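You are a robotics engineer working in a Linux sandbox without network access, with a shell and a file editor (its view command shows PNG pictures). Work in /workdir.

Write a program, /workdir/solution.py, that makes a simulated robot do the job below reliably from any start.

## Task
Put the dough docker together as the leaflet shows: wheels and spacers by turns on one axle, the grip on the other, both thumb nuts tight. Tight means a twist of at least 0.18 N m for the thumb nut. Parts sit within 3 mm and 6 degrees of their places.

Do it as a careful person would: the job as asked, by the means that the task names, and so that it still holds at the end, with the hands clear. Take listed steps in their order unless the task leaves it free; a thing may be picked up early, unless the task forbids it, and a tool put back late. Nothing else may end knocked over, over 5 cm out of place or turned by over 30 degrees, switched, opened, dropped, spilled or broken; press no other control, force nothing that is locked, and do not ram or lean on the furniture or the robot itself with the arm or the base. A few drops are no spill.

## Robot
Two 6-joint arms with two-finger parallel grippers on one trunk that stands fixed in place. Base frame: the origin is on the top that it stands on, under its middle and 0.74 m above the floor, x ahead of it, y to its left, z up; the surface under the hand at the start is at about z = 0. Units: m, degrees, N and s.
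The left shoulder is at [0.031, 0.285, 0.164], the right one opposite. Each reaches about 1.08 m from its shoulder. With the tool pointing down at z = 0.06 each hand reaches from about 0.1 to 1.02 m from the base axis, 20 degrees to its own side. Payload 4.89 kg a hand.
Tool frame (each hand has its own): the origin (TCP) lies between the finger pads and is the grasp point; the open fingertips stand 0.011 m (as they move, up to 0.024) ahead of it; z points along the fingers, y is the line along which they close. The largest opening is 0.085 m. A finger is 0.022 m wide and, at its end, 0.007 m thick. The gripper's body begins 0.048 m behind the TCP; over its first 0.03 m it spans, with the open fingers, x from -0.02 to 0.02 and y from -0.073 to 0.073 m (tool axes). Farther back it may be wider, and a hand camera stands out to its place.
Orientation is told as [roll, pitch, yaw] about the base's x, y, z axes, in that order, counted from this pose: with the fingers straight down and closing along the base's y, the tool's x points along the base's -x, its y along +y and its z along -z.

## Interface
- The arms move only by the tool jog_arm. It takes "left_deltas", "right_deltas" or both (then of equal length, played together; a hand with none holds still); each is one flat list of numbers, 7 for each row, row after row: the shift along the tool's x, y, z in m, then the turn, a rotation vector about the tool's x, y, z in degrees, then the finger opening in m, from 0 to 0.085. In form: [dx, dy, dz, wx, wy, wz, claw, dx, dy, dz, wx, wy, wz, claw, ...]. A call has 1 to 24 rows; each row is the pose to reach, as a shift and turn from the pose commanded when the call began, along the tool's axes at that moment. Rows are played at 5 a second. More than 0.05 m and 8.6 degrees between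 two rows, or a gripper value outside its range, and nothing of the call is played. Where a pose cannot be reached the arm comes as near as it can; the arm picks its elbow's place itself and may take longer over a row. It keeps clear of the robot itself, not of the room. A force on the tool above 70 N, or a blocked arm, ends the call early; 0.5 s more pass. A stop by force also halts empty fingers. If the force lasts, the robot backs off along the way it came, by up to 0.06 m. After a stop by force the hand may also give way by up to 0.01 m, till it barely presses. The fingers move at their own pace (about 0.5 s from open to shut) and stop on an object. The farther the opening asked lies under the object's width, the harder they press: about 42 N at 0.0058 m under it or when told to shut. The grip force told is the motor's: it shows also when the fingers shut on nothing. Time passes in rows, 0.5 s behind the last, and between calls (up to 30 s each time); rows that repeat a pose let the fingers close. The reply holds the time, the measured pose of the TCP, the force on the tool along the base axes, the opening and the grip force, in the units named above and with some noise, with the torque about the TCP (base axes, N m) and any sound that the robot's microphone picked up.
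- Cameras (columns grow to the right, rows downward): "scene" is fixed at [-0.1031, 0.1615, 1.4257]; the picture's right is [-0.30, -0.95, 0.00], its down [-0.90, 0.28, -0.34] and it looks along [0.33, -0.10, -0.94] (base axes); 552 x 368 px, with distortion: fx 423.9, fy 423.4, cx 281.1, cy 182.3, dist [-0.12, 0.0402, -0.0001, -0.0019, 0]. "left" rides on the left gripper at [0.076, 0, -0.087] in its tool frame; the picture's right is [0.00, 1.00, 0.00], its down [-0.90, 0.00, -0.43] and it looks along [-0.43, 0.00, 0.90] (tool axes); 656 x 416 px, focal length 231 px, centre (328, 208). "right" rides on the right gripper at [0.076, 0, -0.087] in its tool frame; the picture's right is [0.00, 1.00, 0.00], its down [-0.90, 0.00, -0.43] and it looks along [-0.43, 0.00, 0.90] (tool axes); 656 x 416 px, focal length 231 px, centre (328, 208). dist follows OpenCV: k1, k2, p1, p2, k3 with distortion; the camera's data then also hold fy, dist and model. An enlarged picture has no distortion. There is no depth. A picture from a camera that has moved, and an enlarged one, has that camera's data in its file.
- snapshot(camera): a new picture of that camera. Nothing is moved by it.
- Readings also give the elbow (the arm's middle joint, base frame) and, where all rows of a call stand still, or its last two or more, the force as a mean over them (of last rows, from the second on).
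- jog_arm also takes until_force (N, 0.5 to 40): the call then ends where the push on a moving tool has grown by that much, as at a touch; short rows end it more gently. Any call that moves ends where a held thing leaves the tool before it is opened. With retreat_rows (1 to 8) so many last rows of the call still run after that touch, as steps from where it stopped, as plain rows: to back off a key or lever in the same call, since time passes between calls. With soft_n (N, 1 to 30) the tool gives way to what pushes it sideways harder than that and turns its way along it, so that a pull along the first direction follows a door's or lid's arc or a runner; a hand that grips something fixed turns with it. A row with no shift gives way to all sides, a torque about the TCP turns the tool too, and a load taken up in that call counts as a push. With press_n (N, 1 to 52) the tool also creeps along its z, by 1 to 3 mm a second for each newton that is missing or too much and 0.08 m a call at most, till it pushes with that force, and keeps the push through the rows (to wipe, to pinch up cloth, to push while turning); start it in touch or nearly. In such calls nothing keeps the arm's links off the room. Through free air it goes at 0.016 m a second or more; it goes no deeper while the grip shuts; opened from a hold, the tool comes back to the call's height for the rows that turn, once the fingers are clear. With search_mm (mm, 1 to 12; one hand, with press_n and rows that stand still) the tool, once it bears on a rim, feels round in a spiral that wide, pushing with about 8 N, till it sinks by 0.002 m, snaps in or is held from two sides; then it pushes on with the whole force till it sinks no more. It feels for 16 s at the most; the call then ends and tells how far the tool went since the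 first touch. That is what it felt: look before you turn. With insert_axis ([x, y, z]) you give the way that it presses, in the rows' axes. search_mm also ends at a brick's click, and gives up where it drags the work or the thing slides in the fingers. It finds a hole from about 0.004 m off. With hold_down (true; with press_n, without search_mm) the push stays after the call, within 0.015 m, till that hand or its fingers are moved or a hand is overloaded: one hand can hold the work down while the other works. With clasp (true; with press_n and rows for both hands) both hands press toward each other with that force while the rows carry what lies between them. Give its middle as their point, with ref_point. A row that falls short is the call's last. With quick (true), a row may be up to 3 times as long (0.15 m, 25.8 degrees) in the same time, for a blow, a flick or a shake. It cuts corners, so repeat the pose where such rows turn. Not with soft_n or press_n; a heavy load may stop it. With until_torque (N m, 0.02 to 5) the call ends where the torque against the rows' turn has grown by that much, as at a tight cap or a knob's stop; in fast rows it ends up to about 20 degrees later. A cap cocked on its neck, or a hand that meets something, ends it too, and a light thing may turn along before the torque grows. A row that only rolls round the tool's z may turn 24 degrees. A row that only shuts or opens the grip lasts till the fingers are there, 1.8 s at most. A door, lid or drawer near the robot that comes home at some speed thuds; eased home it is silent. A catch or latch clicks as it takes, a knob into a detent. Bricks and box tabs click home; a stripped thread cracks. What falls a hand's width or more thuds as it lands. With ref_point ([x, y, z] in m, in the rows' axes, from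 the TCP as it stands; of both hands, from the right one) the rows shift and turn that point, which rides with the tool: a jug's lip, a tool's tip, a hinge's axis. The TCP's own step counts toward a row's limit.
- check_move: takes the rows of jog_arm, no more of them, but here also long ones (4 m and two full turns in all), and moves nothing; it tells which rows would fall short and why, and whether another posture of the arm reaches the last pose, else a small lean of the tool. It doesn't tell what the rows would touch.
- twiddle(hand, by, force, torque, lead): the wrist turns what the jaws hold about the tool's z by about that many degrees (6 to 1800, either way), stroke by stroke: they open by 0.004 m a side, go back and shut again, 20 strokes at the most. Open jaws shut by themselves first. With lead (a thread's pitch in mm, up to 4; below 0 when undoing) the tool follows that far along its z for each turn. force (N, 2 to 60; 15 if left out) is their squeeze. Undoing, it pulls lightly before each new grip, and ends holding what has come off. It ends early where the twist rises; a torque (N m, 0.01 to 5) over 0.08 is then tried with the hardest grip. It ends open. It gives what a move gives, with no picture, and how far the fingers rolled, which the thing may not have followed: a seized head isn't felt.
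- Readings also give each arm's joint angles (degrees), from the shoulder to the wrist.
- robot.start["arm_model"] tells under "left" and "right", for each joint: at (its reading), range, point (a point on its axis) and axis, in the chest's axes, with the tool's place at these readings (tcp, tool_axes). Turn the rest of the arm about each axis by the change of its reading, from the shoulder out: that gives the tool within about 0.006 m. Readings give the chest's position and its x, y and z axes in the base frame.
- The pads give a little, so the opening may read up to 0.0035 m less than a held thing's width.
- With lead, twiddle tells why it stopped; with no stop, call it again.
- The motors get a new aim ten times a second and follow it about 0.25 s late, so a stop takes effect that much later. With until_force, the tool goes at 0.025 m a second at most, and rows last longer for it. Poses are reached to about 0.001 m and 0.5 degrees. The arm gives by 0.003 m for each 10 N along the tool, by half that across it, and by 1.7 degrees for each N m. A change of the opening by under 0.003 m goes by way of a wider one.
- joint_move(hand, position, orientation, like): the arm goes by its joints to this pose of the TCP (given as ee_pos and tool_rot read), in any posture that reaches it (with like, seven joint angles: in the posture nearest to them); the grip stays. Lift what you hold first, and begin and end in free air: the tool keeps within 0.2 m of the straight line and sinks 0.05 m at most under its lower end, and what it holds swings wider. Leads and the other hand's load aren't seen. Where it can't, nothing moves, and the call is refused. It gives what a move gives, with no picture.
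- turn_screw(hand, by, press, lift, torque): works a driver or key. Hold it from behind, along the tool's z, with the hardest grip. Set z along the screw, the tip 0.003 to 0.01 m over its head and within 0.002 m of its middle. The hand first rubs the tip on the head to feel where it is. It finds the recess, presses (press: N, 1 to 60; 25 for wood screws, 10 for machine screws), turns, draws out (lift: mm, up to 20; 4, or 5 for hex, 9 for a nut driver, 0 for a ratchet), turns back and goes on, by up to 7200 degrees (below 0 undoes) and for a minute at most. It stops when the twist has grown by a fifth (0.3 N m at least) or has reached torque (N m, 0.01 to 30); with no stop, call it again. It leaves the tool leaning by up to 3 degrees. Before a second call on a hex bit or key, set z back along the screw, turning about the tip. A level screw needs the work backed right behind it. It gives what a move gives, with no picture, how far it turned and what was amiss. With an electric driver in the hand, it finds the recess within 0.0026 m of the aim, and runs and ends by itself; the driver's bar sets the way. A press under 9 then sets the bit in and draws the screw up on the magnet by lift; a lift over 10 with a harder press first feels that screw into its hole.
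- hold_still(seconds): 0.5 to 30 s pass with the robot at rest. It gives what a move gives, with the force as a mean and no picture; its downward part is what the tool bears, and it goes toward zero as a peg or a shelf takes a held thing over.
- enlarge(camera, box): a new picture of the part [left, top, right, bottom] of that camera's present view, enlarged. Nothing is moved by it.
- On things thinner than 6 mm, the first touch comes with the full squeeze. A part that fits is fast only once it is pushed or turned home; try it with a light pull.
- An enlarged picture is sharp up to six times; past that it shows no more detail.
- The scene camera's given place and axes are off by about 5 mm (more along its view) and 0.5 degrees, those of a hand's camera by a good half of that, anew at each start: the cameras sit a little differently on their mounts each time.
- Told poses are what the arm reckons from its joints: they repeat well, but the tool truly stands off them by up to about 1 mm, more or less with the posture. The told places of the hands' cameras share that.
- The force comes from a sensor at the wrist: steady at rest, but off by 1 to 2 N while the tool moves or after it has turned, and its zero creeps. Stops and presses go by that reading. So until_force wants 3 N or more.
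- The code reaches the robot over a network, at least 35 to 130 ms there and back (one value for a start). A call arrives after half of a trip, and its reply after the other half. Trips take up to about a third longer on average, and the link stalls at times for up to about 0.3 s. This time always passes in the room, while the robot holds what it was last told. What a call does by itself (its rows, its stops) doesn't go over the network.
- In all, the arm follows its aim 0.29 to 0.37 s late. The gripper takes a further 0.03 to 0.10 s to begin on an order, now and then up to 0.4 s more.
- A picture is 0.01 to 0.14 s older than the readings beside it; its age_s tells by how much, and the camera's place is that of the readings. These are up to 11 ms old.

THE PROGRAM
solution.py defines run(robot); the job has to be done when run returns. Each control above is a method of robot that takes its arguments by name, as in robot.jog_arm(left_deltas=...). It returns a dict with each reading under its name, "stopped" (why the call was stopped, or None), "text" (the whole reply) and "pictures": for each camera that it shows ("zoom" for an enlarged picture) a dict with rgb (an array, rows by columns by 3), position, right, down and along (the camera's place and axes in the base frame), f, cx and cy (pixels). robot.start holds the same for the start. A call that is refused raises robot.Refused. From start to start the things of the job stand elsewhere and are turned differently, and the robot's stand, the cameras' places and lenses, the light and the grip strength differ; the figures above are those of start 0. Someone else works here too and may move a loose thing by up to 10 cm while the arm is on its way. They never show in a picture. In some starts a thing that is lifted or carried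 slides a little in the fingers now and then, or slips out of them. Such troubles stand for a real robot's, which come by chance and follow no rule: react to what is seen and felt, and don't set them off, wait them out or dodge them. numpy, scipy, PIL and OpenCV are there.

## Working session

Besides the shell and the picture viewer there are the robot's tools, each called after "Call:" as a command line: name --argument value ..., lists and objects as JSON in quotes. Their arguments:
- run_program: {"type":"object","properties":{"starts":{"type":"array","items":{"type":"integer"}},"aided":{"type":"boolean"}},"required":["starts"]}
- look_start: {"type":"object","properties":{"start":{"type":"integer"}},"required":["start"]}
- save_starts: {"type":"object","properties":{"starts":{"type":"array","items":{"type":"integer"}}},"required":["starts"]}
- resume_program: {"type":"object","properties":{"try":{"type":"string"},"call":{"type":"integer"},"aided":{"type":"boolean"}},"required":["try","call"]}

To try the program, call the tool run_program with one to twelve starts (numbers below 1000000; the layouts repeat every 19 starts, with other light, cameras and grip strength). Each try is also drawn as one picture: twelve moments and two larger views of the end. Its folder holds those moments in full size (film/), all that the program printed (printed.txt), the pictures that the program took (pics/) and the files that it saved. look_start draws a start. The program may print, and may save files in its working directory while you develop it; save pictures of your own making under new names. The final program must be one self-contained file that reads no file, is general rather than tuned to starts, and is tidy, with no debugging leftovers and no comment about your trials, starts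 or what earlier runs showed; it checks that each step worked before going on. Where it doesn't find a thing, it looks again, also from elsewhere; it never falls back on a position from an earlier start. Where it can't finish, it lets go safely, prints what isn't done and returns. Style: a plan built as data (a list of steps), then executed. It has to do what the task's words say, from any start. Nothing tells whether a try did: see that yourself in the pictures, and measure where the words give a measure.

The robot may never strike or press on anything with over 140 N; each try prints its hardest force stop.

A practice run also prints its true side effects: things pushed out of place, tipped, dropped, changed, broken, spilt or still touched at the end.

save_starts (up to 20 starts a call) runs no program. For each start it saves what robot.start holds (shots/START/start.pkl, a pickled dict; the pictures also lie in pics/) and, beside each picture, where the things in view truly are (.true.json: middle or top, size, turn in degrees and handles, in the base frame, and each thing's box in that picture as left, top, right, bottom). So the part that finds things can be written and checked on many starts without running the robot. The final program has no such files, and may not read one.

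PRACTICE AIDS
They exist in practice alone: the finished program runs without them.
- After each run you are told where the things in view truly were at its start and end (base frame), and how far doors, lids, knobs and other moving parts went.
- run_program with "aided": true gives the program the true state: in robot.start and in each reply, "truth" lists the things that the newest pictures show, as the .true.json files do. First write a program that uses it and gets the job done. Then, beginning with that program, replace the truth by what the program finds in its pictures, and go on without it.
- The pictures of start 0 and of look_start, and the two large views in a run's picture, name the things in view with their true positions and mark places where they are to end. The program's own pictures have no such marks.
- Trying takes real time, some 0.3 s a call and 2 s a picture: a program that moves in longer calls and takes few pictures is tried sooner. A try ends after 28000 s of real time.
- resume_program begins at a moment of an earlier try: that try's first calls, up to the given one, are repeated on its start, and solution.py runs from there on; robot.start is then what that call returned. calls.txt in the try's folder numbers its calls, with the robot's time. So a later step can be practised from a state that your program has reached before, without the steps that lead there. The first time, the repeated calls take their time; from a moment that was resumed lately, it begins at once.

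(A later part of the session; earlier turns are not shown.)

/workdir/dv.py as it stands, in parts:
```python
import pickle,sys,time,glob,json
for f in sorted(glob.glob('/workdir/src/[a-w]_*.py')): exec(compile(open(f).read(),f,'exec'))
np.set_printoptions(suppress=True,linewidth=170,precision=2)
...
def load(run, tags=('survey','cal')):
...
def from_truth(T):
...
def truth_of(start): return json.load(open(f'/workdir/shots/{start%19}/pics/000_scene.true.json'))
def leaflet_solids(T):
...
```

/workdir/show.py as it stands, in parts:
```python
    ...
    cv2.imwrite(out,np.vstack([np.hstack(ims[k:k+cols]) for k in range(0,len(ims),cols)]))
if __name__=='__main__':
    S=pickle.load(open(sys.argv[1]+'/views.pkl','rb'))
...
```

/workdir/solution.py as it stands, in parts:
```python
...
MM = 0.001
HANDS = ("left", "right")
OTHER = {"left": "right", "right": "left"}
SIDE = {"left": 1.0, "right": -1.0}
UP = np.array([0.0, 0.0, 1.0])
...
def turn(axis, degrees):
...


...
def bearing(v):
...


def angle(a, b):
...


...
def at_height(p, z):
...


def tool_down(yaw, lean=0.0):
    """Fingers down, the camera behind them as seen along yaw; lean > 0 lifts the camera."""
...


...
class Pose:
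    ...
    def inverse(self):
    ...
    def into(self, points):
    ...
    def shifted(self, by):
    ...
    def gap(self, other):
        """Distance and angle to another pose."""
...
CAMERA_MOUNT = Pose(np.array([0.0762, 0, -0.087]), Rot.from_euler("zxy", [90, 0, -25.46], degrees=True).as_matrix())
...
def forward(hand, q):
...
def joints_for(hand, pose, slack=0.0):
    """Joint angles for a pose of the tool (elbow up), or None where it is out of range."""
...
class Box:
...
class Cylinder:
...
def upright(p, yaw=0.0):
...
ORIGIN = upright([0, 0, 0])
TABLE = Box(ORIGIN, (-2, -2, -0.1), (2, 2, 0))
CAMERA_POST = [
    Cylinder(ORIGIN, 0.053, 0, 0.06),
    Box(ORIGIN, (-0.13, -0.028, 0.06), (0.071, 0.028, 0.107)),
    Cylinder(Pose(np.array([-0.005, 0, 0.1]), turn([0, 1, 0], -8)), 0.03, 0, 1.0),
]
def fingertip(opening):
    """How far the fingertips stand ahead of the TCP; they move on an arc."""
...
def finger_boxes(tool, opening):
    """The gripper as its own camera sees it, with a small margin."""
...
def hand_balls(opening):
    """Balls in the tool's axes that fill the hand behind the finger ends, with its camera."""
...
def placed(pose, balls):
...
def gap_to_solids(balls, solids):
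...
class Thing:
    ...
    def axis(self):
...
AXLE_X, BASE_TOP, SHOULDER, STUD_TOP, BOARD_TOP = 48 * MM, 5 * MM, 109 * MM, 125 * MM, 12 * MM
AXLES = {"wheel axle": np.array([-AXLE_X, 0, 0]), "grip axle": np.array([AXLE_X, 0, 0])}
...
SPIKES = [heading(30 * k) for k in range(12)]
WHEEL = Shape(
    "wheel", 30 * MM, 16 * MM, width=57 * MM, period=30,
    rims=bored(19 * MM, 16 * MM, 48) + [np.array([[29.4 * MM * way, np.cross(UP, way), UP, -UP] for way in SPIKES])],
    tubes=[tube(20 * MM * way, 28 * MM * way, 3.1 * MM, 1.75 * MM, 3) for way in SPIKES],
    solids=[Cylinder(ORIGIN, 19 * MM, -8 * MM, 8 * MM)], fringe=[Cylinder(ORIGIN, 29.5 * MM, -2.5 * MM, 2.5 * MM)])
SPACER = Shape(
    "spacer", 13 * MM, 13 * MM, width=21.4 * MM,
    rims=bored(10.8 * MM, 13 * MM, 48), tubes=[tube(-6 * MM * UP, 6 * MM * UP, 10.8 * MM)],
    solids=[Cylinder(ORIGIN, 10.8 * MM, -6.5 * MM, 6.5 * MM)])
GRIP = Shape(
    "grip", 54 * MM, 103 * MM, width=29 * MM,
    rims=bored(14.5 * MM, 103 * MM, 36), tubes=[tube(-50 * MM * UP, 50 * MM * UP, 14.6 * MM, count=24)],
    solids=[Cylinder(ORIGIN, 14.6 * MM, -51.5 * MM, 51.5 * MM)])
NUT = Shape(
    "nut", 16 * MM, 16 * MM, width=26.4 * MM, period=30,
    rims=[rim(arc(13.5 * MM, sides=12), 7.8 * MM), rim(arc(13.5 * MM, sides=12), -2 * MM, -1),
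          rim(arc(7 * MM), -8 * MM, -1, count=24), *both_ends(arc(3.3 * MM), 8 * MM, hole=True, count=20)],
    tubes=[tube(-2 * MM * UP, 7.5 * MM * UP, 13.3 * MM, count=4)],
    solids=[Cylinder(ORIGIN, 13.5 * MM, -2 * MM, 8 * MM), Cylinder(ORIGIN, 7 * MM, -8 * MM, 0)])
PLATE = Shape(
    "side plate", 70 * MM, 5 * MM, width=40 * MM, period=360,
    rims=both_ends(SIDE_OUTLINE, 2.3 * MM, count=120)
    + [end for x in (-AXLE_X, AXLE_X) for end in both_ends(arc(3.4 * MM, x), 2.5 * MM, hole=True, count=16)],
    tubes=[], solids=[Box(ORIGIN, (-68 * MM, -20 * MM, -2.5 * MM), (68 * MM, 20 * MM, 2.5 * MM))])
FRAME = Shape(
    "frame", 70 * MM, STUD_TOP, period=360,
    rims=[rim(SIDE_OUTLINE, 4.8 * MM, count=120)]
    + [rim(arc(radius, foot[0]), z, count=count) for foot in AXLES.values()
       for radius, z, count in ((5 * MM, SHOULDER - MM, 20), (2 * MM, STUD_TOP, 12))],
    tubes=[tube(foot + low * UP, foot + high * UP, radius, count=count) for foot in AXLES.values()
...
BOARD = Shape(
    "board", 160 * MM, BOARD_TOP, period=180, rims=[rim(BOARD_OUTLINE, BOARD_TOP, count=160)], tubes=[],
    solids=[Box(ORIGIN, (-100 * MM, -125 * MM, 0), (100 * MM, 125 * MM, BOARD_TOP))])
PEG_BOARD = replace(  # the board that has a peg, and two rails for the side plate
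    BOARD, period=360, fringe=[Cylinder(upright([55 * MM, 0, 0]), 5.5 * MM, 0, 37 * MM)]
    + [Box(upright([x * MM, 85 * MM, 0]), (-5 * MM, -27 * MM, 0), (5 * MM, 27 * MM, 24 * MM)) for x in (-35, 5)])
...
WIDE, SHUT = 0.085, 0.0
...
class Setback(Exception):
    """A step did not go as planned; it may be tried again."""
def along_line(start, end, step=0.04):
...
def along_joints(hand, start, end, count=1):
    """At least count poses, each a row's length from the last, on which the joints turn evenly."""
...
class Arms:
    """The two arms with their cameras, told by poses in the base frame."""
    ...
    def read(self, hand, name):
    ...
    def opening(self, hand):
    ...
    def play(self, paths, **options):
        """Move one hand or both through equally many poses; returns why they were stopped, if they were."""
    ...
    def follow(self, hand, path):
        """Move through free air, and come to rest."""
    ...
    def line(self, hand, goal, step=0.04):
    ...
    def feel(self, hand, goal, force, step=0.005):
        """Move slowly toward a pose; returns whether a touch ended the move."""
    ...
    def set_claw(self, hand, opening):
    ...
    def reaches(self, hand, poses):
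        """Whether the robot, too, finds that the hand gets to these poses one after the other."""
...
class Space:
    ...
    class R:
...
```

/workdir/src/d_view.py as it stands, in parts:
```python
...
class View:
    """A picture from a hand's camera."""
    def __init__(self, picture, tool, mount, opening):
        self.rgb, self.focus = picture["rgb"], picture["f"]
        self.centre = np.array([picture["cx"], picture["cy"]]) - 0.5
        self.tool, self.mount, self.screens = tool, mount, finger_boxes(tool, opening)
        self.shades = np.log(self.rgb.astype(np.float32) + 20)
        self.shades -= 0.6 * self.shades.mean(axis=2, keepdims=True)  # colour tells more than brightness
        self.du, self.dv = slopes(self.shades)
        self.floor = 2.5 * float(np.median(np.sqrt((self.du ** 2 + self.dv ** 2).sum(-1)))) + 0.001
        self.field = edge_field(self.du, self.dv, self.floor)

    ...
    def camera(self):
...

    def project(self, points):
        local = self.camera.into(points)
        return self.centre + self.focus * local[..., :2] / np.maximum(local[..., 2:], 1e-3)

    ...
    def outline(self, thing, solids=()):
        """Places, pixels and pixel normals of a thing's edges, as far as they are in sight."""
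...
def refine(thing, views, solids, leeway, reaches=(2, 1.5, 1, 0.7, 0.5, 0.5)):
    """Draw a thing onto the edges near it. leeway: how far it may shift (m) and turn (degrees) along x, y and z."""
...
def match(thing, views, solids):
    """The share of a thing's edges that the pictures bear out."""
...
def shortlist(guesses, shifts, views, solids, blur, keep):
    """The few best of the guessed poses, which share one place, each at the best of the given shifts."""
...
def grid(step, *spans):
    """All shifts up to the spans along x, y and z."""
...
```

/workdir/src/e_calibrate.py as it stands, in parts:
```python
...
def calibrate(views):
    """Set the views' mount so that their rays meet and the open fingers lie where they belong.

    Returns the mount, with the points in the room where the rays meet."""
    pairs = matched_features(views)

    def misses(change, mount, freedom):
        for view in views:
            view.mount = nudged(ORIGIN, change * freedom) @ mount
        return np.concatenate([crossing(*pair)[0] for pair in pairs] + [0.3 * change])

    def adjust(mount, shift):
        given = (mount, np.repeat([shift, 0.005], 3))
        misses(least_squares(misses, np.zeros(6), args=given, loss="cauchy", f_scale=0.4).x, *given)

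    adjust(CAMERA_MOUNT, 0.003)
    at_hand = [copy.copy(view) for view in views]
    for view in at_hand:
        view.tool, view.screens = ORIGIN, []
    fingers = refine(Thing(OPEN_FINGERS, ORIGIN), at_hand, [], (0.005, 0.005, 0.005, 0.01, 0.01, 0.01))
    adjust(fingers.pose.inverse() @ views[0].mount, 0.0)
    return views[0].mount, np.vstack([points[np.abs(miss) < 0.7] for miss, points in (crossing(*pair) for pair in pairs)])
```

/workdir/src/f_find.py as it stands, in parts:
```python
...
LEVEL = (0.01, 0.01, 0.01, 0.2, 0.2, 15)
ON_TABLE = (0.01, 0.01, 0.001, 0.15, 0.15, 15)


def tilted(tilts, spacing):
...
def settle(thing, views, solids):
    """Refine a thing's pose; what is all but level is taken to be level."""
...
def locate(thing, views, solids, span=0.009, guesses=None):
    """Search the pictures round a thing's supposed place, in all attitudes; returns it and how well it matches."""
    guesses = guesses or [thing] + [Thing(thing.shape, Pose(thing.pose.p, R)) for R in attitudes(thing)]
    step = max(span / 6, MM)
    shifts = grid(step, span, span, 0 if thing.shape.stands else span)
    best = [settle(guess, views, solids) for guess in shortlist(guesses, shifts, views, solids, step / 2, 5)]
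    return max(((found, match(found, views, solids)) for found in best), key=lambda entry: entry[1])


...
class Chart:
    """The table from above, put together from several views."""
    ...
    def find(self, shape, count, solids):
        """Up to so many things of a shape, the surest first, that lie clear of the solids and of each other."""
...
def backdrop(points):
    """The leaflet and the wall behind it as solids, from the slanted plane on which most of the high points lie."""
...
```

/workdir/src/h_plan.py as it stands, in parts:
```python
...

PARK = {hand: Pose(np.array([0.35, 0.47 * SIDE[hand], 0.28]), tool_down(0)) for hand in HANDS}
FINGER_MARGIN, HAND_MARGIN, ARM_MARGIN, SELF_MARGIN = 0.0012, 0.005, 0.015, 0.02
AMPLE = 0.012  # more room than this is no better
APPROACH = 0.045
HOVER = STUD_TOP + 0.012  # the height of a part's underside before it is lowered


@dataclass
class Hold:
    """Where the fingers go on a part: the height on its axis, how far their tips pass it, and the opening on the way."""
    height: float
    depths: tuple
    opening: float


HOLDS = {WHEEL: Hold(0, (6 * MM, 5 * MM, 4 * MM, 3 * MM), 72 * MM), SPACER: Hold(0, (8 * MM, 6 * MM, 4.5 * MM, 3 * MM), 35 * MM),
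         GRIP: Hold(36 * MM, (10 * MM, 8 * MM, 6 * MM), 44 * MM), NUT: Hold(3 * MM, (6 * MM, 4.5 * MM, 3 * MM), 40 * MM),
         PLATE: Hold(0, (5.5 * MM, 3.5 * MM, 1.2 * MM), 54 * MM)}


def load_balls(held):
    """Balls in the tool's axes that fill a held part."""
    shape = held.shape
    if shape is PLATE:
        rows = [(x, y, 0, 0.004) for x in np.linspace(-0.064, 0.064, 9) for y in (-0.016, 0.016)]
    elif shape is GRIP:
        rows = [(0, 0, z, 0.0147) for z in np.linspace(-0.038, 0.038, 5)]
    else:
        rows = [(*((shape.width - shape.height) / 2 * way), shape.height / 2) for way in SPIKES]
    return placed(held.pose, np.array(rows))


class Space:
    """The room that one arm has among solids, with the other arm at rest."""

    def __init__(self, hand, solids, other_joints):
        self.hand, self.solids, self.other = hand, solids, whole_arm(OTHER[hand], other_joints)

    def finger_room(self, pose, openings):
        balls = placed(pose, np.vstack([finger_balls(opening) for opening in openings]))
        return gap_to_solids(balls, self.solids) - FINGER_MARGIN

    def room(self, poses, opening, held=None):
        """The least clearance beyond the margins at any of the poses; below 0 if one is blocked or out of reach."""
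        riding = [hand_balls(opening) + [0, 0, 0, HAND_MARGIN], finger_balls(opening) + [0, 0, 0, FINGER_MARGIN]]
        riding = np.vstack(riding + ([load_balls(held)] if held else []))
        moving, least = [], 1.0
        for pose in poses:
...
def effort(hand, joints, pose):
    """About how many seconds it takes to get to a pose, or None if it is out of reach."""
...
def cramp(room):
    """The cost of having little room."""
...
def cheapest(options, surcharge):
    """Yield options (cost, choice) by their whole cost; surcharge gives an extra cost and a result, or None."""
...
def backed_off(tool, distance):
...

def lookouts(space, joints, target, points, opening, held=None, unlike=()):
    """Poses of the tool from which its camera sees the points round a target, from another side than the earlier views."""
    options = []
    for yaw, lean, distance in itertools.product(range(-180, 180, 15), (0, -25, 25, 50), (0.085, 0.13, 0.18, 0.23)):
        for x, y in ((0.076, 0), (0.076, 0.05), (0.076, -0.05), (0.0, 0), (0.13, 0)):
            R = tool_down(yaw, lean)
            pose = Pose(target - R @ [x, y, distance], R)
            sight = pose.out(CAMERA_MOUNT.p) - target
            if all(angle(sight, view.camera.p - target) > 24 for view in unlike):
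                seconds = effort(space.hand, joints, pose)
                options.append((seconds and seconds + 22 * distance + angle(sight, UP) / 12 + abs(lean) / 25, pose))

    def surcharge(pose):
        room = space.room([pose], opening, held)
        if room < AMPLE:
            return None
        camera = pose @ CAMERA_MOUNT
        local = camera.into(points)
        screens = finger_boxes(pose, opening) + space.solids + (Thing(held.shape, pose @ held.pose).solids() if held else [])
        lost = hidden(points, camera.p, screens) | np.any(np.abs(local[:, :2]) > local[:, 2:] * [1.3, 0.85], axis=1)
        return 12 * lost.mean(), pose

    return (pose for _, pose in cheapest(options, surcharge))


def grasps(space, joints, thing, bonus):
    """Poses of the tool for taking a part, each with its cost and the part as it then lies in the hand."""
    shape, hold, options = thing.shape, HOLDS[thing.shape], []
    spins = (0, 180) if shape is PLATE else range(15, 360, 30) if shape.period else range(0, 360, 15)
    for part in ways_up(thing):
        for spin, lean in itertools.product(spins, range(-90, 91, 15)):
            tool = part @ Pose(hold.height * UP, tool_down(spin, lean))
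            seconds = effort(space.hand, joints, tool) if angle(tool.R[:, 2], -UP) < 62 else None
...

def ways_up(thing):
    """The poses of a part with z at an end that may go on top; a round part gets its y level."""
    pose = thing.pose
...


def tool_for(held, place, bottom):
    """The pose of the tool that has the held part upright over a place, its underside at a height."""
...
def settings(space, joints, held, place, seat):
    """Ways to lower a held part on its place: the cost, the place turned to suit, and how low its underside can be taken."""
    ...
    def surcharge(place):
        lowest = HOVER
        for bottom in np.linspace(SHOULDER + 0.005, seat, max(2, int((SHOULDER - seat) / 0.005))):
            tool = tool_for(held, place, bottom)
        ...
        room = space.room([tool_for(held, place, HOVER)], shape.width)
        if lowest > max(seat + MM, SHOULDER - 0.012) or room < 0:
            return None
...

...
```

```bash
cd /workdir && python3 - <<'E'
import re
p='src/h_plan.py'; s=open(p).read()
s=s.replace('''PARK = {hand: Pose(np.array([0.35, 0.47 * SIDE[hand], 0.28]), tool_down(0)) for hand in HANDS}
''','')
s=s.replace('''HOVER = STUD_TOP + 0.012  # the height of a part's underside before it is lowered
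''','''HOVER = STUD_TOP + 0.012  # the height of a part's underside before it is lowered
THREADED = SHOULDER - 0.012  # a part lowered to here can only slide on down its axle
''')
s=s.replace('''            sight = pose.out(CAMERA_MOUNT.p) - target
            if all(angle(sight, view.camera.p - target) > 24 for view in unlike):
''','''            sight = pose.out(CAMERA_MOUNT.p) - target
            if underside(pose, held) > STUD_TOP + 0.005 and all(angle(sight, side) > 24 for side in unlike):
''')
s=s.replace('''def lookouts(space, joints, target, points, opening, held=None, unlike=()):
    """Poses of the tool from which its camera sees the points round a target, from another side than the earlier views."""''','''def underside(tool, held):
    """The height of the lowest point of the fingers and of what they hold."""
    return min([tool.p[2] - 0.017] + ([(placed(tool, load_balls(held)) @ [0, 0, 1, -1]).min()] if held else []))


def lookouts(space, joints, target, points, opening, held=None, unlike=()):
    """Poses above all parts from which the camera sees the points round a target, and not from the sides in unlike."""''')
a=s.index('def grasps('); b=s.index('def ways_up')
s=s[:a]+'''@dataclass
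class Grasp:
    tool: Pose
    held: Thing  # the part in the tool's axes
    lift: list  # the shifts of the tool that take it away


def grasps(space, joints, thing, bonus):
    """Ways to take a part, the cheapest first; bonus prices a grasp for what follows, or rules it out."""
    shape, hold, options = thing.shape, HOLDS[thing.shape], []
    spins = (0, 180) if shape is PLATE else range(15, 360, 30) if shape.period else range(0, 360, 15)
    for part in ways_up(thing):
        for spin, lean in itertools.product(spins, range(-90, 91, 15)):
            tool = part @ Pose(hold.height * UP, tool_down(spin, lean))
            seconds = effort(space.hand, joints, tool) if angle(tool.R[:, 2], -UP) < 62 else None
            options.append((seconds and 0.4 * seconds + abs(lean) / 7 + (lean < 0), (part, tool)))

    def surcharge(choice):
        part, tool = choice
        for depth in hold.depths:
            pose = backed_off(tool, fingertip(shape.width) - depth)
            if space.finger_room(pose, (shape.width, (shape.width + hold.opening) / 2, hold.opening)) >= 0:
                break
        else:
            return None
        own = gap_to_solids(placed(pose, hand_balls(shape.width)), thing.solids())
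        if min(own, space.room([backed_off(pose, back) for back in np.linspace(0, APPROACH, 5)], hold.opening)) < 0:
            return None
        for way in (UP, -pose.R[:, 2]):
            lift = [hold.rise * UP + distance * way for distance in (0, 0.015, 0.04, 0.07)]
            if space.room([pose.shifted(shift) for shift in lift], shape.width) >= 0:
                break
        else:
            return None
        grasp = Grasp(pose, Thing(shape, pose.inverse() @ part), lift)
        extra = bonus(grasp)
        if extra is None:
            return None
        aside = min(space.room([backed_off(pose, 0.006).shifted(0.006 * UP)], hold.opening), 0.006)
        return extra + cramp(2 * aside) + 500 * (hold.depths[0] - depth), grasp

    return cheapest(options, surcharge)


'''+s[b:]
a=s.index('@dataclass\nclass Hold'); b=s.index('def load_balls')
s=s[:a]+'''@dataclass
class Hold:
    """How a part is taken."""
    height: float  # of the fingers on its axis
    depths: tuple  # how far their tips may pass that point
    opening: float  # on the way there
    rise: float = 12 * MM  # straight up, till it is free


HOLDS = {WHEEL: Hold(0, (6 * MM, 5 * MM, 4 * MM, 3 * MM), 72 * MM),
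         SPACER: Hold(0, (8 * MM, 6 * MM, 4.5 * MM, 3 * MM), 35 * MM),
         GRIP: Hold(36 * MM, (10 * MM, 8 * MM, 6 * MM), 44 * MM, rise=32 * MM),
         NUT: Hold(3 * MM, (6 * MM, 4.5 * MM, 3 * MM), 40 * MM),
         PLATE: Hold(0, (5.5 * MM, 3.5 * MM, 1.2 * MM), 54 * MM)}


'''+s[b:]
s=s.replace("lowest > max(seat + MM, SHOULDER - 0.012)","lowest > max(seat + MM, THREADED)")
s=s.replace("for bottom in np.linspace(SHOULDER + 0.005, seat, max(2, int((SHOULDER - seat) / 0.005))):","for bottom in np.linspace(STUD_TOP, seat, 2 + int((STUD_TOP - seat) / 0.005)):")
s+='''

def longest_roll(space, point, opening):
    """The first and the last yaw of the longest clear turn of the upright tool at a point, in the sense that tightens."""
    best, run = [], []
    for yaw in range(360, -360, -6):
        pose = Pose(point, tool_down(yaw))
        run = run + [yaw] if space.room([pose], opening) >= 0 else []
        best = max(best, run, key=len)
    return (best[0], best[-1]) if best else (0, 0)
'''
open(p,'w').write(s)

p='src/d_view.py'; s=open(p).read()
s=s.replace('''    def project(self, points):''','''    def at_hand(self):
        """The same picture, told in the tool's axes."""
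        view = copy.copy(self)
        view.tool, view.screens = ORIGIN, finger_boxes(ORIGIN, self.opening)
        return view

    def project(self, points):''')
s=s.replace("self.tool, self.mount, self.screens = tool, mount, finger_boxes(tool, opening)","self.tool, self.mount, self.opening, self.screens = tool, mount, opening, finger_boxes(tool, opening)")
open(p,'w').write(s)

p='src/e_calibrate.py'; s=open(p).read()
s=s.replace('''    at_hand = [copy.copy(view) for view in views]
    for view in at_hand:
        view.tool, view.screens = ORIGIN, []
''','''    at_hand = [view.at_hand() for view in views]
    for view in at_hand:
        view.screens = []
''')
open(p,'w').write(s)

p='src/f_find.py'; s=open(p).read()
s=s.replace('''ON_TABLE = (0.01, 0.01, 0.001, 0.15, 0.15, 15)
''','''ON_TABLE = (0.01, 0.01, 0.001, 0.15, 0.15, 15)
IN_HAND = (0.003, 0.0003, 0.001, 1, 4, 2)
''')
s=s.replace('''    return max(((found, match(found, views, solids)) for found in best), key=lambda entry: entry[1])
''','''    return best_match(best, views, solids)


def best_match(things, views, solids):
    return max(((thing, match(thing, views, solids)) for thing in things), key=lambda entry: entry[1])


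def locate_in_hand(held, view):
    """A held part as it now lies in the tool's axes, and how well that matches; it may have slid or swung between the pads."""
    views = [view.at_hand()]
    expected, score = best_match([refine(held, views, [], IN_HAND)], views, [])
    guesses = [Thing(held.shape, Pose(np.zeros(3), turn([0, 1, 0], tilt)) @ held.pose) for tilt in range(-32, 33, 4)]
    slid = [refine(found, views, [], IN_HAND) for guess in guesses[::2] for found in shortlist([guess], grid(1.5 * MM, 0.012, 0, 0.012), views, [], MM, 1)]
    other, other_score = best_match(slid, views, [])
    return (other, other_score) if other_score > score + 0.08 else (expected, score)


def locate_on_axle(part, views, solids):
    """A part at its place on an axle or anywhere above it, and how well that matches."""
    spins = range(0, 30, 3) if part.shape.period == 30 else (0,)
    guesses = [Thing(part.shape, Pose(part.pose.p, turn(UP, spin) @ part.pose.R)) for spin in spins]
    rises = np.arange(-2 * MM, STUD_TOP - part.pose.p[2] + part.shape.height / 2, MM)[:, None] * UP
    found = shortlist(guesses, rises, views, solids, MM / 2, 3) + shortlist(guesses, rises[:5], views, solids, MM / 2, 2)
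    return best_match([refine(guess, views, solids, ON_AXLE) for guess in found], views, solids)
''')
s=s.replace('''IN_HAND = (''','''ON_AXLE = (0.0003, 0.0003, 0.005, 1, 1, 15)
IN_HAND = (''')
open(p,'w').write(s)
E
cat > src/i_scene.py <<'E'


# ---------------------------------------------------------------- what is known of the table

PLACES = {**AXLES, "axles": np.zeros(3)}
RAILS = np.array([-15 * MM, 85 * MM, 0])  # where the side plate lies on its board
SURE, LIKELY, GONE = 0.45, 0.3, 0.15  # matches


class Lost(Setback):
    """A thing is not where it was last seen."""


@dataclass(frozen=True)
class Step:
    action: str
    part: Shape
    axle: str
    seat: float  # the height of the part's underside after the step

    def __str__(self):
        return f"{self.action.replace('_', ' ')}: {self.part.name}, {self.axle}, {self.seat / MM:.0f} mm up"

    def seated(self):
        """The part at its place, in the frame's axes."""
        return Thing(self.part, upright(PLACES[self.axle] + (self.seat + self.part.height / 2) * UP))


def assembled(parts):
    """The frame with parts on it as one shape. A wheel may turn, so its spikes only count as hiding things."""
    rims, tubes, solids = list(FRAME.rims), list(FRAME.tubes), list(FRAME.solids)
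    for part in parts:
        spiked = part.shape is WHEEL
        rims += [edge + np.outer([1, 0, 0, 0], part.pose.p) for edge in part.shape.rims[:-1 if spiked else None]]
        tubes += [] if spiked else [bar + np.r_[part.pose.p, np.zeros(5)] for bar in part.shape.tubes]
        solids += part.solids()
    return replace(FRAME, name="docker", rims=rims, tubes=tubes, solids=solids)


def surroundings(thing, margin=0.008):
    """Points all round a thing."""
    return thing.pose.p + (thing.shape.size + margin) * np.vstack([SPIKES, UP, -UP])


class Scene:
    """Where the things were last seen."""

    def __init__(self, backdrop_solids):
        self.furniture = CAMERA_POST + backdrop_solids
        self.boards, self.loose = [], []
        self.docker = None
        self.fitted = {}  # the parts on the frame, in its axes

    def solids(self, *but):
        things = [thing for thing in (*self.boards, self.docker, *self.loose) if thing and thing not in but]
        return [TABLE, *self.furniture, *(solid for thing in things for solid in thing.solids())]

    def place(self, step):
        return self.docker.pose @ upright(PLACES[step.axle])

    def put_on(self, key, part):
        self.fitted[key] = part
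        self.docker.shape = assembled(self.fitted.values())

    def take_stock(self, views, wanted):
        """Find the docker and the wanted numbers of loose parts anew; returns whether all were surely found."""
        chart, solids = Chart(views, self.furniture), list(self.furniture)
        docker = assembled(self.fitted.values()) if self.fitted else FRAME
        found, sure = {}, True
        for shape, count in {BOARD: 2, docker: 1, **wanted}.items():
            matches = chart.find(shape, count, solids) if count else []
            found[shape] = [thing for thing, _ in matches]
            sure &= sum(score > SURE for _, score in matches) == count
            solids += [solid for thing in found[shape] if shape is not BOARD for solid in thing.solids()]
        rails = [board.pose.out(RAILS) for board in self.boards if board.shape is PEG_BOARD] + [plate.pose.p for plate in found[PLATE]]
        self.boards = with_rails(found[BOARD], rails[0]) if rails and found[BOARD] else found[BOARD]
        self.docker = next(iter(found[docker]), None)
        self.loose = [part for shape in wanted for part in found[shape]]
        return sure

    def check_tall(self, view):
        """Make sure that the things that a hand could run into still stand where they did, as far as they are in sight."""
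        for thing in [self.docker] + [part for part in self.loose if part.shape is GRIP]:
            solids = self.solids(thing)
            if len(view.outline(thing, solids)[0]) > 60 and match(settle(thing, [view], solids), [view], solids) < GONE:
                raise Lost(f"the {thing.shape.name} has been moved")


def with_rails(boards, place):
    """The boards, with the rails and the peg on the one where the rails come nearest to a place."""
    board, pose = min(((board, board.pose @ upright([0, 0, 0], end)) for board in boards for end in (0, 180)),
                      key=lambda option: np.linalg.norm(option[1].out(RAILS) - place))
    return [Thing(PEG_BOARD, pose) if other is board else other for other in boards]
E
cat > src/j_job.py <<'E'


# ---------------------------------------------------------------- the job

# Poses of the left hand as x, y, z, yaw and lean; the right hand mirrors them.
SURVEY = [(0.40, 0.22, 0.30, 0, 0), (0.38, 0.20, 0.24, 55, 0), (0.38, 0.20, 0.24, -55, 0),
          (0.34, 0.14, 0.23, 0, -15), (0.28, 0.15, 0.27, 0, 22), (0.36, 0.32, 0.25, 0, 22)]
FURTHER = [(0.42, 0.48, 0.25, 0, 0), (0.30, 0.52, 0.25, 50, 0), (0.24, 0.24, 0.22, 30, 10), (0.22, 0.10, 0.22, -40, 10),
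           (0.30, 0.04, 0.24, -90, 0), (0.40, 0.06, 0.26, -130, 0)]
PARKS = [(0.35, 0.47, 0.28, 0, 0), (0.44, 0.46, 0.30, 0, 0), (0.48, 0.42, 0.34, 0, 0), (0.40, 0.34, 0.36, 0, 0)]
PITCH, THREAD_START = MM, SHOULDER + PLATE.height + 6 * MM
GIVE = 0.4 * MM  # of the arm along the tool, per newton
TWIST = 0.27  # N m, well over the 0.18 that make a thumb nut tight


def pose_of(hand, x, y, z, yaw, lean):
    return Pose(np.array([x, y * SIDE[hand], z]), tool_down(yaw * SIDE[hand], lean))


def first(options, count=12):
    return itertools.islice(options, count)


class Job:
    def __init__(self, robot, plan):
        self.arms, self.scene, self.todo = Arms(robot), None, list(plan)
        self.held = dict.fromkeys(HANDS)  # a part in the tool's axes
        self.taken = None  # the last grasp
        self.failed = []  # poses of the tool that did not work
        self.stale = True

    # ---- getting about

    def space(self, hand, *but):
        return Space(hand, self.scene.solids(*but), self.arms.joints(OTHER[hand]))

    def width(self, hand):
        return self.held[hand].shape.width if self.held[hand] else self.arms.claw[hand]

    def go(self, hand, goal, beyond=()):
        """Move to a pose on a clear way, if there is one and the poses beyond it are in reach too."""
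        path = self.space(hand).way(self.arms.pose(hand), goal, self.width(hand), self.held[hand])
        if not path or not self.arms.reaches(hand, [*path[3::4], goal, *beyond]):
            return False
        self.arms.follow(hand, path)
        return True

    def parks(self, hand):
        space = self.space(hand)
        return sorted((pose_of(hand, *spot) for spot in PARKS), key=lambda pose: -min(space.room([pose], WIDE), 2 * AMPLE))

    def park(self, hand):
        parks = self.parks(hand)
        if self.arms.pose(hand).gap(parks[0])[0] > 0.01 and not any(self.go(hand, pose) for pose in parks):
            raise Setback(f"the {hand} hand finds no way aside")

    def space_when_parked(self, hand, *but):
        return Space(hand, self.scene.solids(*but), joints_for(OTHER[hand], self.parks(OTHER[hand])[0]))

    # ---- looking

    def look(self, hand, points=None):
        view = self.arms.view(hand, points)
        if self.held[hand]:
            view.screens += Thing(self.held[hand].shape, view.tool @ self.held[hand].pose).solids()
        return view

    def go_and_face(self, hand, target, points, unlike=(), near=None):
        """Move to where the camera sees the points round a target."""
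        joints = self.arms.joints(hand) if near is None else joints_for(hand, near)
        options = lookouts(self.space(hand), joints, target, points, self.width(hand), self.held[hand], unlike)
        if not any(self.go(hand, pose) for pose in first(options)):
            raise Setback(f"the {hand} hand finds no place to look from")

    def first_survey(self):
        """Both hands look over the table together; the same pictures tell where the cameras sit and the leaflet stands."""
        views = {hand: [] for hand in HANDS}
        for spot in SURVEY:
            ends = {hand: (self.arms.pose(hand), pose_of(hand, *spot)) for hand in HANDS}
            count = max(len(along_joints(hand, *ends[hand])) for hand in HANDS)
            stop = self.arms.play({hand: along_joints(hand, *ends[hand], count) + [ends[hand][1]] for hand in HANDS})
            if stop:
                raise Setback(f"the survey was stopped: {stop}")
            for hand in HANDS:
                views[hand].append(self.look(hand))
        points = {}
        for hand in HANDS:
            self.arms.mount[hand], points[hand] = calibrate(views[hand])
        self.scene = Scene(backdrop(np.vstack(list(points.values()))))
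        return sum(views.values(), [])

    def tour(self, spots):
        """Pictures from those of the spots that the hands can get to, one hand after the other."""
        views = []
        for hand in HANDS:
            self.park(OTHER[hand])
            views += [self.look(hand) for spot in spots if self.go(hand, pose_of(hand, *spot))]
        return views

    def survey(self):
        """Find all that is still needed, and look from further places if something is missing."""
        needed = [step.part for step in self.todo if step.action == "put_on"]
        wanted = {shape: needed.count(shape) - sum(bool(held and held.shape is shape) for held in self.held.values())
                  for shape in (GRIP, PLATE, WHEEL, SPACER, NUT)}
        views = self.tour(SURVEY) if self.scene else self.first_survey()
        if not self.scene.take_stock(views, wanted):
            self.scene.take_stock(views + self.tour(FURTHER), wanted)
        if not self.scene.docker:
            raise Lost("the frame was not found")
        self.stale = False

    def inspect(self, hand, part):
        """Look at a loose part closely from two sides."""
        top = part.pose.p + (abs(part.axis[2]) * part.shape.height / 2 + 0.002) * UP
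        views = []
        for _ in range(2):
            self.go_and_face(hand, top, top + part.shape.size * np.array(SPIKES), [view.camera.p - top for view in views])
            if not views:
                self.scene.check_tall(self.look(hand))
            views.append(self.look(hand, surroundings(part, 0.012)))
        found, score = locate(part, views, self.scene.solids(part))
        if score < SURE:
            raise Lost(f"the {part.shape.name} is not where it was")
        part.pose = found.pose
        return views

    def see_docker(self, hand, step, earlier=(), covers=()):
        """Measure the docker's pose in a new picture, along with earlier ones; returns them all."""
        docker = self.scene.docker
        view = self.look(hand, docker.pose.out([[x, y, z] for x in (-0.085, 0.085) for y in (-0.035, 0.035) for z in (step.seat, STUD_TOP)]))
        views, solids = [*earlier, view], self.scene.solids(docker) + list(covers)
        found = settle(docker, views, solids) if earlier else locate(docker, views, solids)[0]
        if match(found, [view], solids) < LIKELY:
            raise Lost("the frame is not where it was")
        docker.pose = found.pose
        return views

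    def see_held(self, hand):
        """Measure how the part lies between the fingers."""
        held = self.held[hand]
        view = self.arms.view(hand, self.arms.pose(hand).out(surroundings(held)))
        found, score = locate_in_hand(held, view)
        if score < LIKELY:
            self.put_back(hand)
            raise Lost(f"the {held.shape.name} does not lie in the hand as it should")
        self.held[hand] = found
        return found

    def see_on_axle(self, hand, step):
        """The step's part as it sits on its axle, in the frame's axes; None if it is not to be seen there."""
        views = []
        for _ in range(2):
            part = Thing(step.part, self.scene.docker.pose @ step.seated().pose)
            top = part.pose.p + (step.part.height / 2 + 0.002) * UP
            if views or self.arms.pose(hand).R[2, 2] > -0.9:
                self.go_and_face(hand, top, top + step.part.width / 2 * np.array(SPIKES), [UP] + [view.camera.p - top for view in views])
            views += self.see_docker(hand, step, covers=part.solids())
            found, score = locate_on_axle(Thing(step.part, self.scene.docker.pose @ step.seated().pose), views, self.scene.solids())
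            if score > SURE:
                break
        return Thing(step.part, self.scene.docker.pose.inverse() @ found.pose) if score > LIKELY else None

    # ---- taking a part

    def grasps(self, hand, part, step):
        """Grasps of a loose part after which it can be set on its place."""
        space, joints, known = self.space_when_parked(hand, part), self.arms.joints(hand), {}

        def bonus(grasp):
            key = tuple(np.round(grasp.held.pose.R[:, 0 if part.shape is PLATE else 2], 1))
            if key not in known:
                known[key] = next(settings(space, joints, grasp.held, self.scene.place(step), step.seat), [None])[0]
            return known[key] and known[key] + self.shyness(grasp.tool)

        return grasps(space, joints, part, bonus)

    def shyness(self, tool):
        """An extra cost for poses like those that failed before."""
        return sum(4 for pose in self.failed if np.all(np.less(pose.gap(tool), (0.02, 25))))

    def choose(self, step):
        """The hand and the loose part for which a step looks easiest."""
        def cost(choice):
            hand, part = choice
            across = max(0, -SIDE[hand] * part.pose.p[1])
            return 30 * across + (next(self.grasps(hand, part, step), [100])[0] if across < 0.15 else 200)

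        choices = [(hand, part) for part in self.scene.loose if part.shape is step.part for hand in HANDS]
        if not choices:
            raise Lost(f"no {step.part.name} was found")
        return min(choices, key=cost)

    def take(self, step):
        hand, part = self.choose(step)
        self.park(OTHER[hand])
        self.arms.claw[hand] = WIDE
        views = self.inspect(hand, part)
        self.arms.claw[hand] = HOLDS[part.shape].opening
        for _, grasp in first(self.grasps(hand, part, step)):
            if self.go(hand, backed_off(grasp.tool, APPROACH), [grasp.tool]):
                break
        else:
            raise Setback(f"no way to grasp the {part.shape.name}")
        self.failed.append(grasp.tool)
        solids, view = self.scene.solids(part), self.look(hand, surroundings(part))
        found = settle(part, views + [view], solids)
        if match(found, [view], solids) < LIKELY:
            raise Lost(f"the {part.shape.name} has been moved")
        lying = found.pose @ part.pose.inverse() @ grasp.tool @ grasp.held.pose
        grasp.tool = lying @ grasp.held.pose.inverse()
        self.close_on(hand, part.shape, grasp.tool)
        self.scene.loose.remove(part)
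        self.held[hand], self.taken = Thing(part.shape, self.arms.pose(hand).inverse() @ lying), grasp
        self.arms.follow(hand, along_line(self.arms.pose(hand), grasp.tool.shifted(grasp.lift[0]), 0.008)
                         + [grasp.tool.shifted(shift) for shift in grasp.lift[1:]])
        self.failed.pop()
        return hand

    def close_on(self, hand, shape, tool):
        """Bring the open fingers round a part and shut them."""
        self.arms.line(hand, backed_off(tool, 0.022))
        if self.arms.feel(hand, tool, 6) and self.arms.pose(hand).gap(tool)[0] > 2 * MM:
            raise Lost(f"the fingers met something on their way to the {shape.name}")
        self.arms.line(hand, tool)
        self.arms.set_claw(hand, SHUT)
        if not self.grips(hand, shape):
            self.arms.set_claw(hand, HOLDS[shape].opening)
            raise Lost(f"the fingers did not shut on the {shape.name}")

    def grips(self, hand, shape):
        return abs(self.arms.opening(hand) - shape.width) < 3.5 * MM

    def let_go(self, hand, shape):
        """Open the fingers a little and draw them off."""
        self.held[hand] = None
        self.arms.set_claw(hand, shape.width + 0.01)
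        self.arms.line(hand, backed_off(self.arms.pose(hand), APPROACH), 0.015)

    def put_back(self, hand):
        """Set the held part down where it was taken."""
        tool, lift = self.taken.tool, self.taken.lift
        if self.go(hand, tool.shifted(lift[-1])):
            if not self.arms.feel(hand, tool.shifted(lift[0]), 5):
                self.arms.feel(hand, tool.shifted(-2 * MM * UP), 5, 2 * MM)
            self.let_go(hand, self.held[hand].shape)
            self.stale = True

    # ---- putting a part on

    def setting(self, hand, step):
        """Ways to lower the held part on the step's place."""
        options = settings(self.space(hand), self.arms.joints(hand), self.held[hand], self.scene.place(step), step.seat)
        options = [choice for _, choice in first(options, 6)]
        if not options:
            self.put_back(hand)
            raise Setback(f"no way to set the {step.part.name} on")
        return options

    def hover(self, hand, step):
        """Bring the held part right over its place; returns that place and how low the part can be taken."""
        place, _ = self.setting(hand, step)[0]
        tops = self.scene.docker.pose.out([[x, y, STUD_TOP + 0.003] for x in (-0.068, 0, 0.068) for y in (-0.02, 0.02)])
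        self.go_and_face(hand, at_height(place.p, STUD_TOP), tops, near=tool_for(self.held[hand], place, HOVER))
        views = self.see_docker(hand, step)
        for place, lowest in self.setting(hand, step):
            if self.go(hand, tool_for(self.held[hand], place, HOVER), [tool_for(self.held[hand], place, lowest)]):
                break
        else:
            raise Setback(f"no way to bring the {step.part.name} over its place")
        self.see_held(hand)
        self.see_docker(hand, step, views)
        seen = self.scene.place(step)
        return seen if step.part is PLATE else Pose(seen.p, place.R), lowest

    def lower(self, hand, place, lowest):
        """Lower the held part till it touches; returns the height of its underside."""
        held = self.held[hand]
        for height in (HOVER - 4 * MM, STUD_TOP + 3 * MM):
            self.arms.line(hand, tool_for(held, place, height))
        self.arms.feel(hand, tool_for(held, place, lowest - MM), 6, 3 * MM)
        return (self.arms.pose(hand) @ held.pose).p[2] - held.shape.height / 2

    def put_on(self, step):
        """Take a part and set it on the frame."""
        hand = next((hand for hand in HANDS if self.held[hand]), None) or self.take(step)
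        self.park(OTHER[hand])
        place, lowest = self.hover(hand, step)
        reached = self.lower(hand, place, lowest)
        if reached > max(step.seat + 2 * MM, THREADED + 4 * MM):
            raise Setback(f"the {step.part.name} caught at {reached / MM:.0f} mm")
        self.see_docker(hand, step)
        self.let_go(hand, step.part)
        found = self.see_on_axle(hand, step)
        if not found or abs(found.pose.p[2] - step.seated().pose.p[2]) > 2.5 * MM:
            raise Lost(f"the {step.part.name} is not on its seat")
        self.scene.put_on((step.part, step.axle, step.seat) if step.part is not NUT else step.axle, step.seated())

    # ---- when things go wrong

    def withdraw(self):
        """Raise the hands clear of the parts, and note what they have lost."""
        for hand in HANDS:
            if self.held[hand] and not self.grips(hand, self.held[hand].shape):
                self.held[hand], self.stale = None, True
                self.arms.claw[hand] = WIDE
            tool = self.arms.pose(hand)
            if not self.held[hand] and tool.p[2] < 0.16:
                tool = backed_off(tool, APPROACH)
                self.arms.line(hand, tool, 0.015)
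            if underside(tool, self.held[hand]) < HOVER:
                self.arms.line(hand, tool.shifted((HOVER - underside(tool, self.held[hand])) * UP), 0.015)
E
cat > src/k_run.py <<'E'


# ---------------------------------------------------------------- the plan

TRIES = 6


def build_plan():
    """The leaflet's steps, in its order."""
    plan, height = [], BASE_TOP
    for part in (WHEEL, SPACER) * 3 + (WHEEL,):
        plan.append(Step("put_on", part, "wheel axle", height))
        height += part.height
    plan += [Step("put_on", GRIP, "grip axle", BASE_TOP), Step("put_on", PLATE, "axles", SHOULDER)]
    for axle in AXLES:
        plan += [Step("put_on", NUT, axle, THREAD_START)]
    return plan


def carry_out(job, step, robot):
    """Try a step till it has worked; returns whether it has."""
    for attempt in range(TRIES):
        try:
            if attempt:
                job.withdraw()
            if job.stale:
                job.survey()
            getattr(job, step.action)(step)
            return True
        except (Setback, robot.Refused) as trouble:
            print(f"{step}: {trouble}")
            job.stale |= isinstance(trouble, Lost)
    return False


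def run(robot):
    job = Job(robot, build_plan())
    while job.todo and carry_out(job, job.todo[0], robot):
        print(f"done, {job.todo.pop(0)}")
    for step in job.todo:
        print(f"NOT done, {step}")
E
cat > src/x_dev.py <<'E'


# ======== development only
import pickle, time, traceback, base64, zlib, sys
np.set_printoptions(suppress=True, linewidth=200, precision=1)
DEV = dict(calls=0, log=[], states={}, robot=None, truth=[], clock=0.0)
SHAPES = dict(wheel=WHEEL, spacer=SPACER, nut=NUT, grip=GRIP, plate=PLATE, frame=FRAME, board=BOARD, peg=PEG_BOARD)
TRUE_NAMES = {'wheel': 'spiked wheel', 'spacer': 'spacer', 'nut': 'thumb nut', 'grip': 'wooden grip', 'side plate': 'side plate', 'frame': 'docker frame', 'docker': 'docker frame'}
def say(*a): print(f"   [{DEV['calls']} {DEV['clock']:.0f}s]", *a)
class Counted:
    def __init__(s, r): s.r = r; s.start = r.start; s.Refused = r.Refused
    def __getattr__(s, k):
        f = getattr(s.r, k)
        def g(**kw):
            DEV['calls'] += 1
            out = f(**kw); DEV['clock'] = out.get('clock', DEV['clock'])
            if out.get('truth'): DEV['truth'] = out['truth']
            if out.get('stopped') and 'until_force' not in kw and 'until_torque' not in kw: say('STOP', out['stopped'][:150])
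            return out
        return g
def plain(x):
    if isinstance(x, Pose): return ('Pose', x.p, x.R)
    if isinstance(x, Thing): return ('Thing', plain(x.shape), plain(x.pose))
    if isinstance(x, Shape): return ('Shape', next((k for k, v in SHAPES.items() if v is x), 'docker'))
    if isinstance(x, Box): return ('Box', plain(x.pose), x.low, x.high)
    if isinstance(x, Cylinder): return ('Cylinder', plain(x.pose), x.radius, x.low, x.high)
    if isinstance(x, View): return ('View', DEV.setdefault('ids', {}).get(id(x.rgb)), x.focus, x.centre, plain(x.tool), plain(x.mount), x.opening, plain(x.screens))
    if isinstance(x, (list, tuple)): return ('list', [plain(v) for v in x])
    if isinstance(x, dict): return ('dict', [(plain(k), plain(v)) for k, v in x.items()])
    return ('raw', x)
def unplain(x, pics=None):
    k = x[0]; u = lambda v: unplain(v, pics)
    if k == 'Pose': return Pose(x[1], x[2])
    if k == 'Thing': return Thing(u(x[1]), u(x[2]))
    if k == 'Shape': return SHAPES.get(x[1], FRAME)
    if k == 'Box': return Box(u(x[1]), x[2], x[3])
    if k == 'Cylinder': return Cylinder(u(x[1]), *x[2:])
    if k == 'View':
        v = View(dict(rgb=pics(x[1]), f=x[2], cx=x[3][0] + .5, cy=x[3][1] + .5), u(x[4]), u(x[5]), x[6]); v.screens = u(x[7]); v.call = x[1]; return v
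    if k == 'list': return [u(v) for v in x[1]]
    if k == 'dict': return {(tuple(u(a)) if a[0] == 'list' else u(a)): u(b) for a, b in x[1]}
    return x[1]
def off_truth(thing):
    T = [t for t in DEV['truth'] if t['name'] == TRUE_NAMES.get(thing.shape.name)]
    if not T: return ''
    p = thing.pose.p + (0.0625 * UP if thing.shape.stands else 0)
    t = min(T, key=lambda t: np.linalg.norm(p - t['centre']))
    return f"err {(p - t['centre']) * 1000} ttilt {t['tilt']}"
def tell(thing): return f"{thing.shape.name} {thing.pose.p * 1000} tilt {angle(thing.axis, UP):.0f} yaw {bearing(thing.pose.R[:, 0]):.1f}"
def record(kind, **kw):
    job = DEV.get('job')
    DEV['log'].append(dict(kind=kind, call=DEV['calls'], truth=DEV['truth'], fitted=plain(list(job.scene.fitted.values()) if job and job.scene else []), **{k: plain(v) for k, v in kw.items()}))
def hook(owner, name, after):
    f = owner[name] if isinstance(owner, dict) else getattr(owner, name)
    def g(*a, **k):
        out = f(*a, **k); after(out, *a, **k); return out
    if isinstance(owner, dict): owner[name] = g
    else: setattr(owner, name, g)
def h_view(v, *a, **k):
    DEV.setdefault('keep', []).append(v.rgb); DEV.setdefault('ids', {})[id(v.rgb)] = DEV['calls']
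def h_stock(sure, scene, views, wanted):
    record('stock', views=views, things=[*scene.boards, *([scene.docker] if scene.docker else []), *scene.loose], furniture=scene.furniture)
    say('stock', sure, ' '.join(f"{t.shape.name[:2]}({t.pose.p[0]*1000:.0f},{t.pose.p[1]*1000:.0f},{t.pose.p[2]*1000:.0f})" for t in [scene.docker, *scene.loose] if t))
def h_inspect(views, job, hand, part):
    solids = job.scene.solids(part); record('inspect', views=views, thing=part, solids=solids)
    say('inspect', hand, tell(part), f'm {match(part, views, solids):.2f}', off_truth(part))
def h_docker(views, job, hand, step, earlier=(), covers=()):
    d = job.scene.docker; solids = job.scene.solids(d) + list(covers); record('docker', views=views, thing=d, solids=solids)
    say('docker', len(views), job.scene.place(step).p[:2] * 1000, f'yaw {bearing(d.pose.R[:, 0]):.1f} z {d.pose.p[2]*1000:.1f} m {match(d, views[-1:], solids):.2f}', off_truth(d))
def h_hand(out, held, view):
    record('hand', views=[view.at_hand()], thing=out[0], before=held, solids=[])
    say('in hand', 'shift', (out[0].pose.p - held.pose.p) * 1000, 'turn', Rot.from_matrix(out[0].pose.R @ held.pose.R.T).as_rotvec(degrees=True), f'm {out[1]:.2f}')
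def h_axle(out, part, views, solids):
    record('axle', views=views, thing=out[0], before=part, solids=solids)
    say('on axle', (out[0].pose.p - part.pose.p) * 1000, f'tilt {angle(out[0].axis, UP):.1f} m {out[1]:.2f}')
def h_take(hand, job, step):
    say('took', hand, f'lean {angle(job.held[hand].axis, -UP):.0f} from vertical {angle(job.taken.tool.R[:, 2], -UP):.0f} opening {job.arms.opening(hand)*1000:.1f} grip {job.arms.read(hand, "grasp_force")}')
def h_lower(z, job, hand, place, lowest, *a):
    r = job.arms; say(f'lowered to {z*1000:.1f} (lowest {lowest*1000:.1f}) off', ((r.pose(hand) @ job.held[hand].pose).p - place.p)[:2] * 1000, 'F', r.read(hand, 'ft_force'), 'touch' if r.readings['stopped'] else '')
def snapshot_state(job):
    s = job.scene
    return dict(furniture=plain(s.furniture), boards=plain(s.boards), loose=plain(s.loose), docker=plain(s.docker.pose), fitted=plain(s.fitted), todo=len(job.todo), mount=plain(job.arms.mount), claw=dict(job.arms.claw), offsets={h: list(v) for h, v in job.arms.offsets.items()})
RESUME = None
def install():
    hook(Arms, 'view', h_view); hook(Scene, 'take_stock', h_stock); hook(Job, 'inspect', h_inspect); hook(Job, 'see_docker', h_docker)
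    hook(globals(), 'locate_in_hand', h_hand); hook(globals(), 'locate_on_axle', h_axle); hook(Job, 'take', h_take); hook(Job, 'lower', h_lower)
    def h_init(_, job, robot, plan):
        DEV['job'] = job
        if RESUME:
            st = pickle.loads(zlib.decompress(base64.b64decode(RESUME))); s = job.scene = Scene([]); DEV['calls'] += st['call']
            s.furniture, s.boards, s.loose, s.fitted = (unplain(st[k]) for k in ('furniture', 'boards', 'loose', 'fitted'))
            s.docker = Thing(assembled(s.fitted.values()) if s.fitted else FRAME, unplain(st['docker']))
            job.todo = job.todo[st['done']:]; job.arms.mount = unplain(st['mount']); job.arms.claw = st['claw']; job.arms.offsets = st['offsets']; job.stale = False
            job.arms.robot.start = dict(pictures={h: dict(rgb=np.zeros((416, 656, 3)), f=st['focus'][h]) for h in HANDS})
        if STEPS: job.todo = job.todo[:STEPS]
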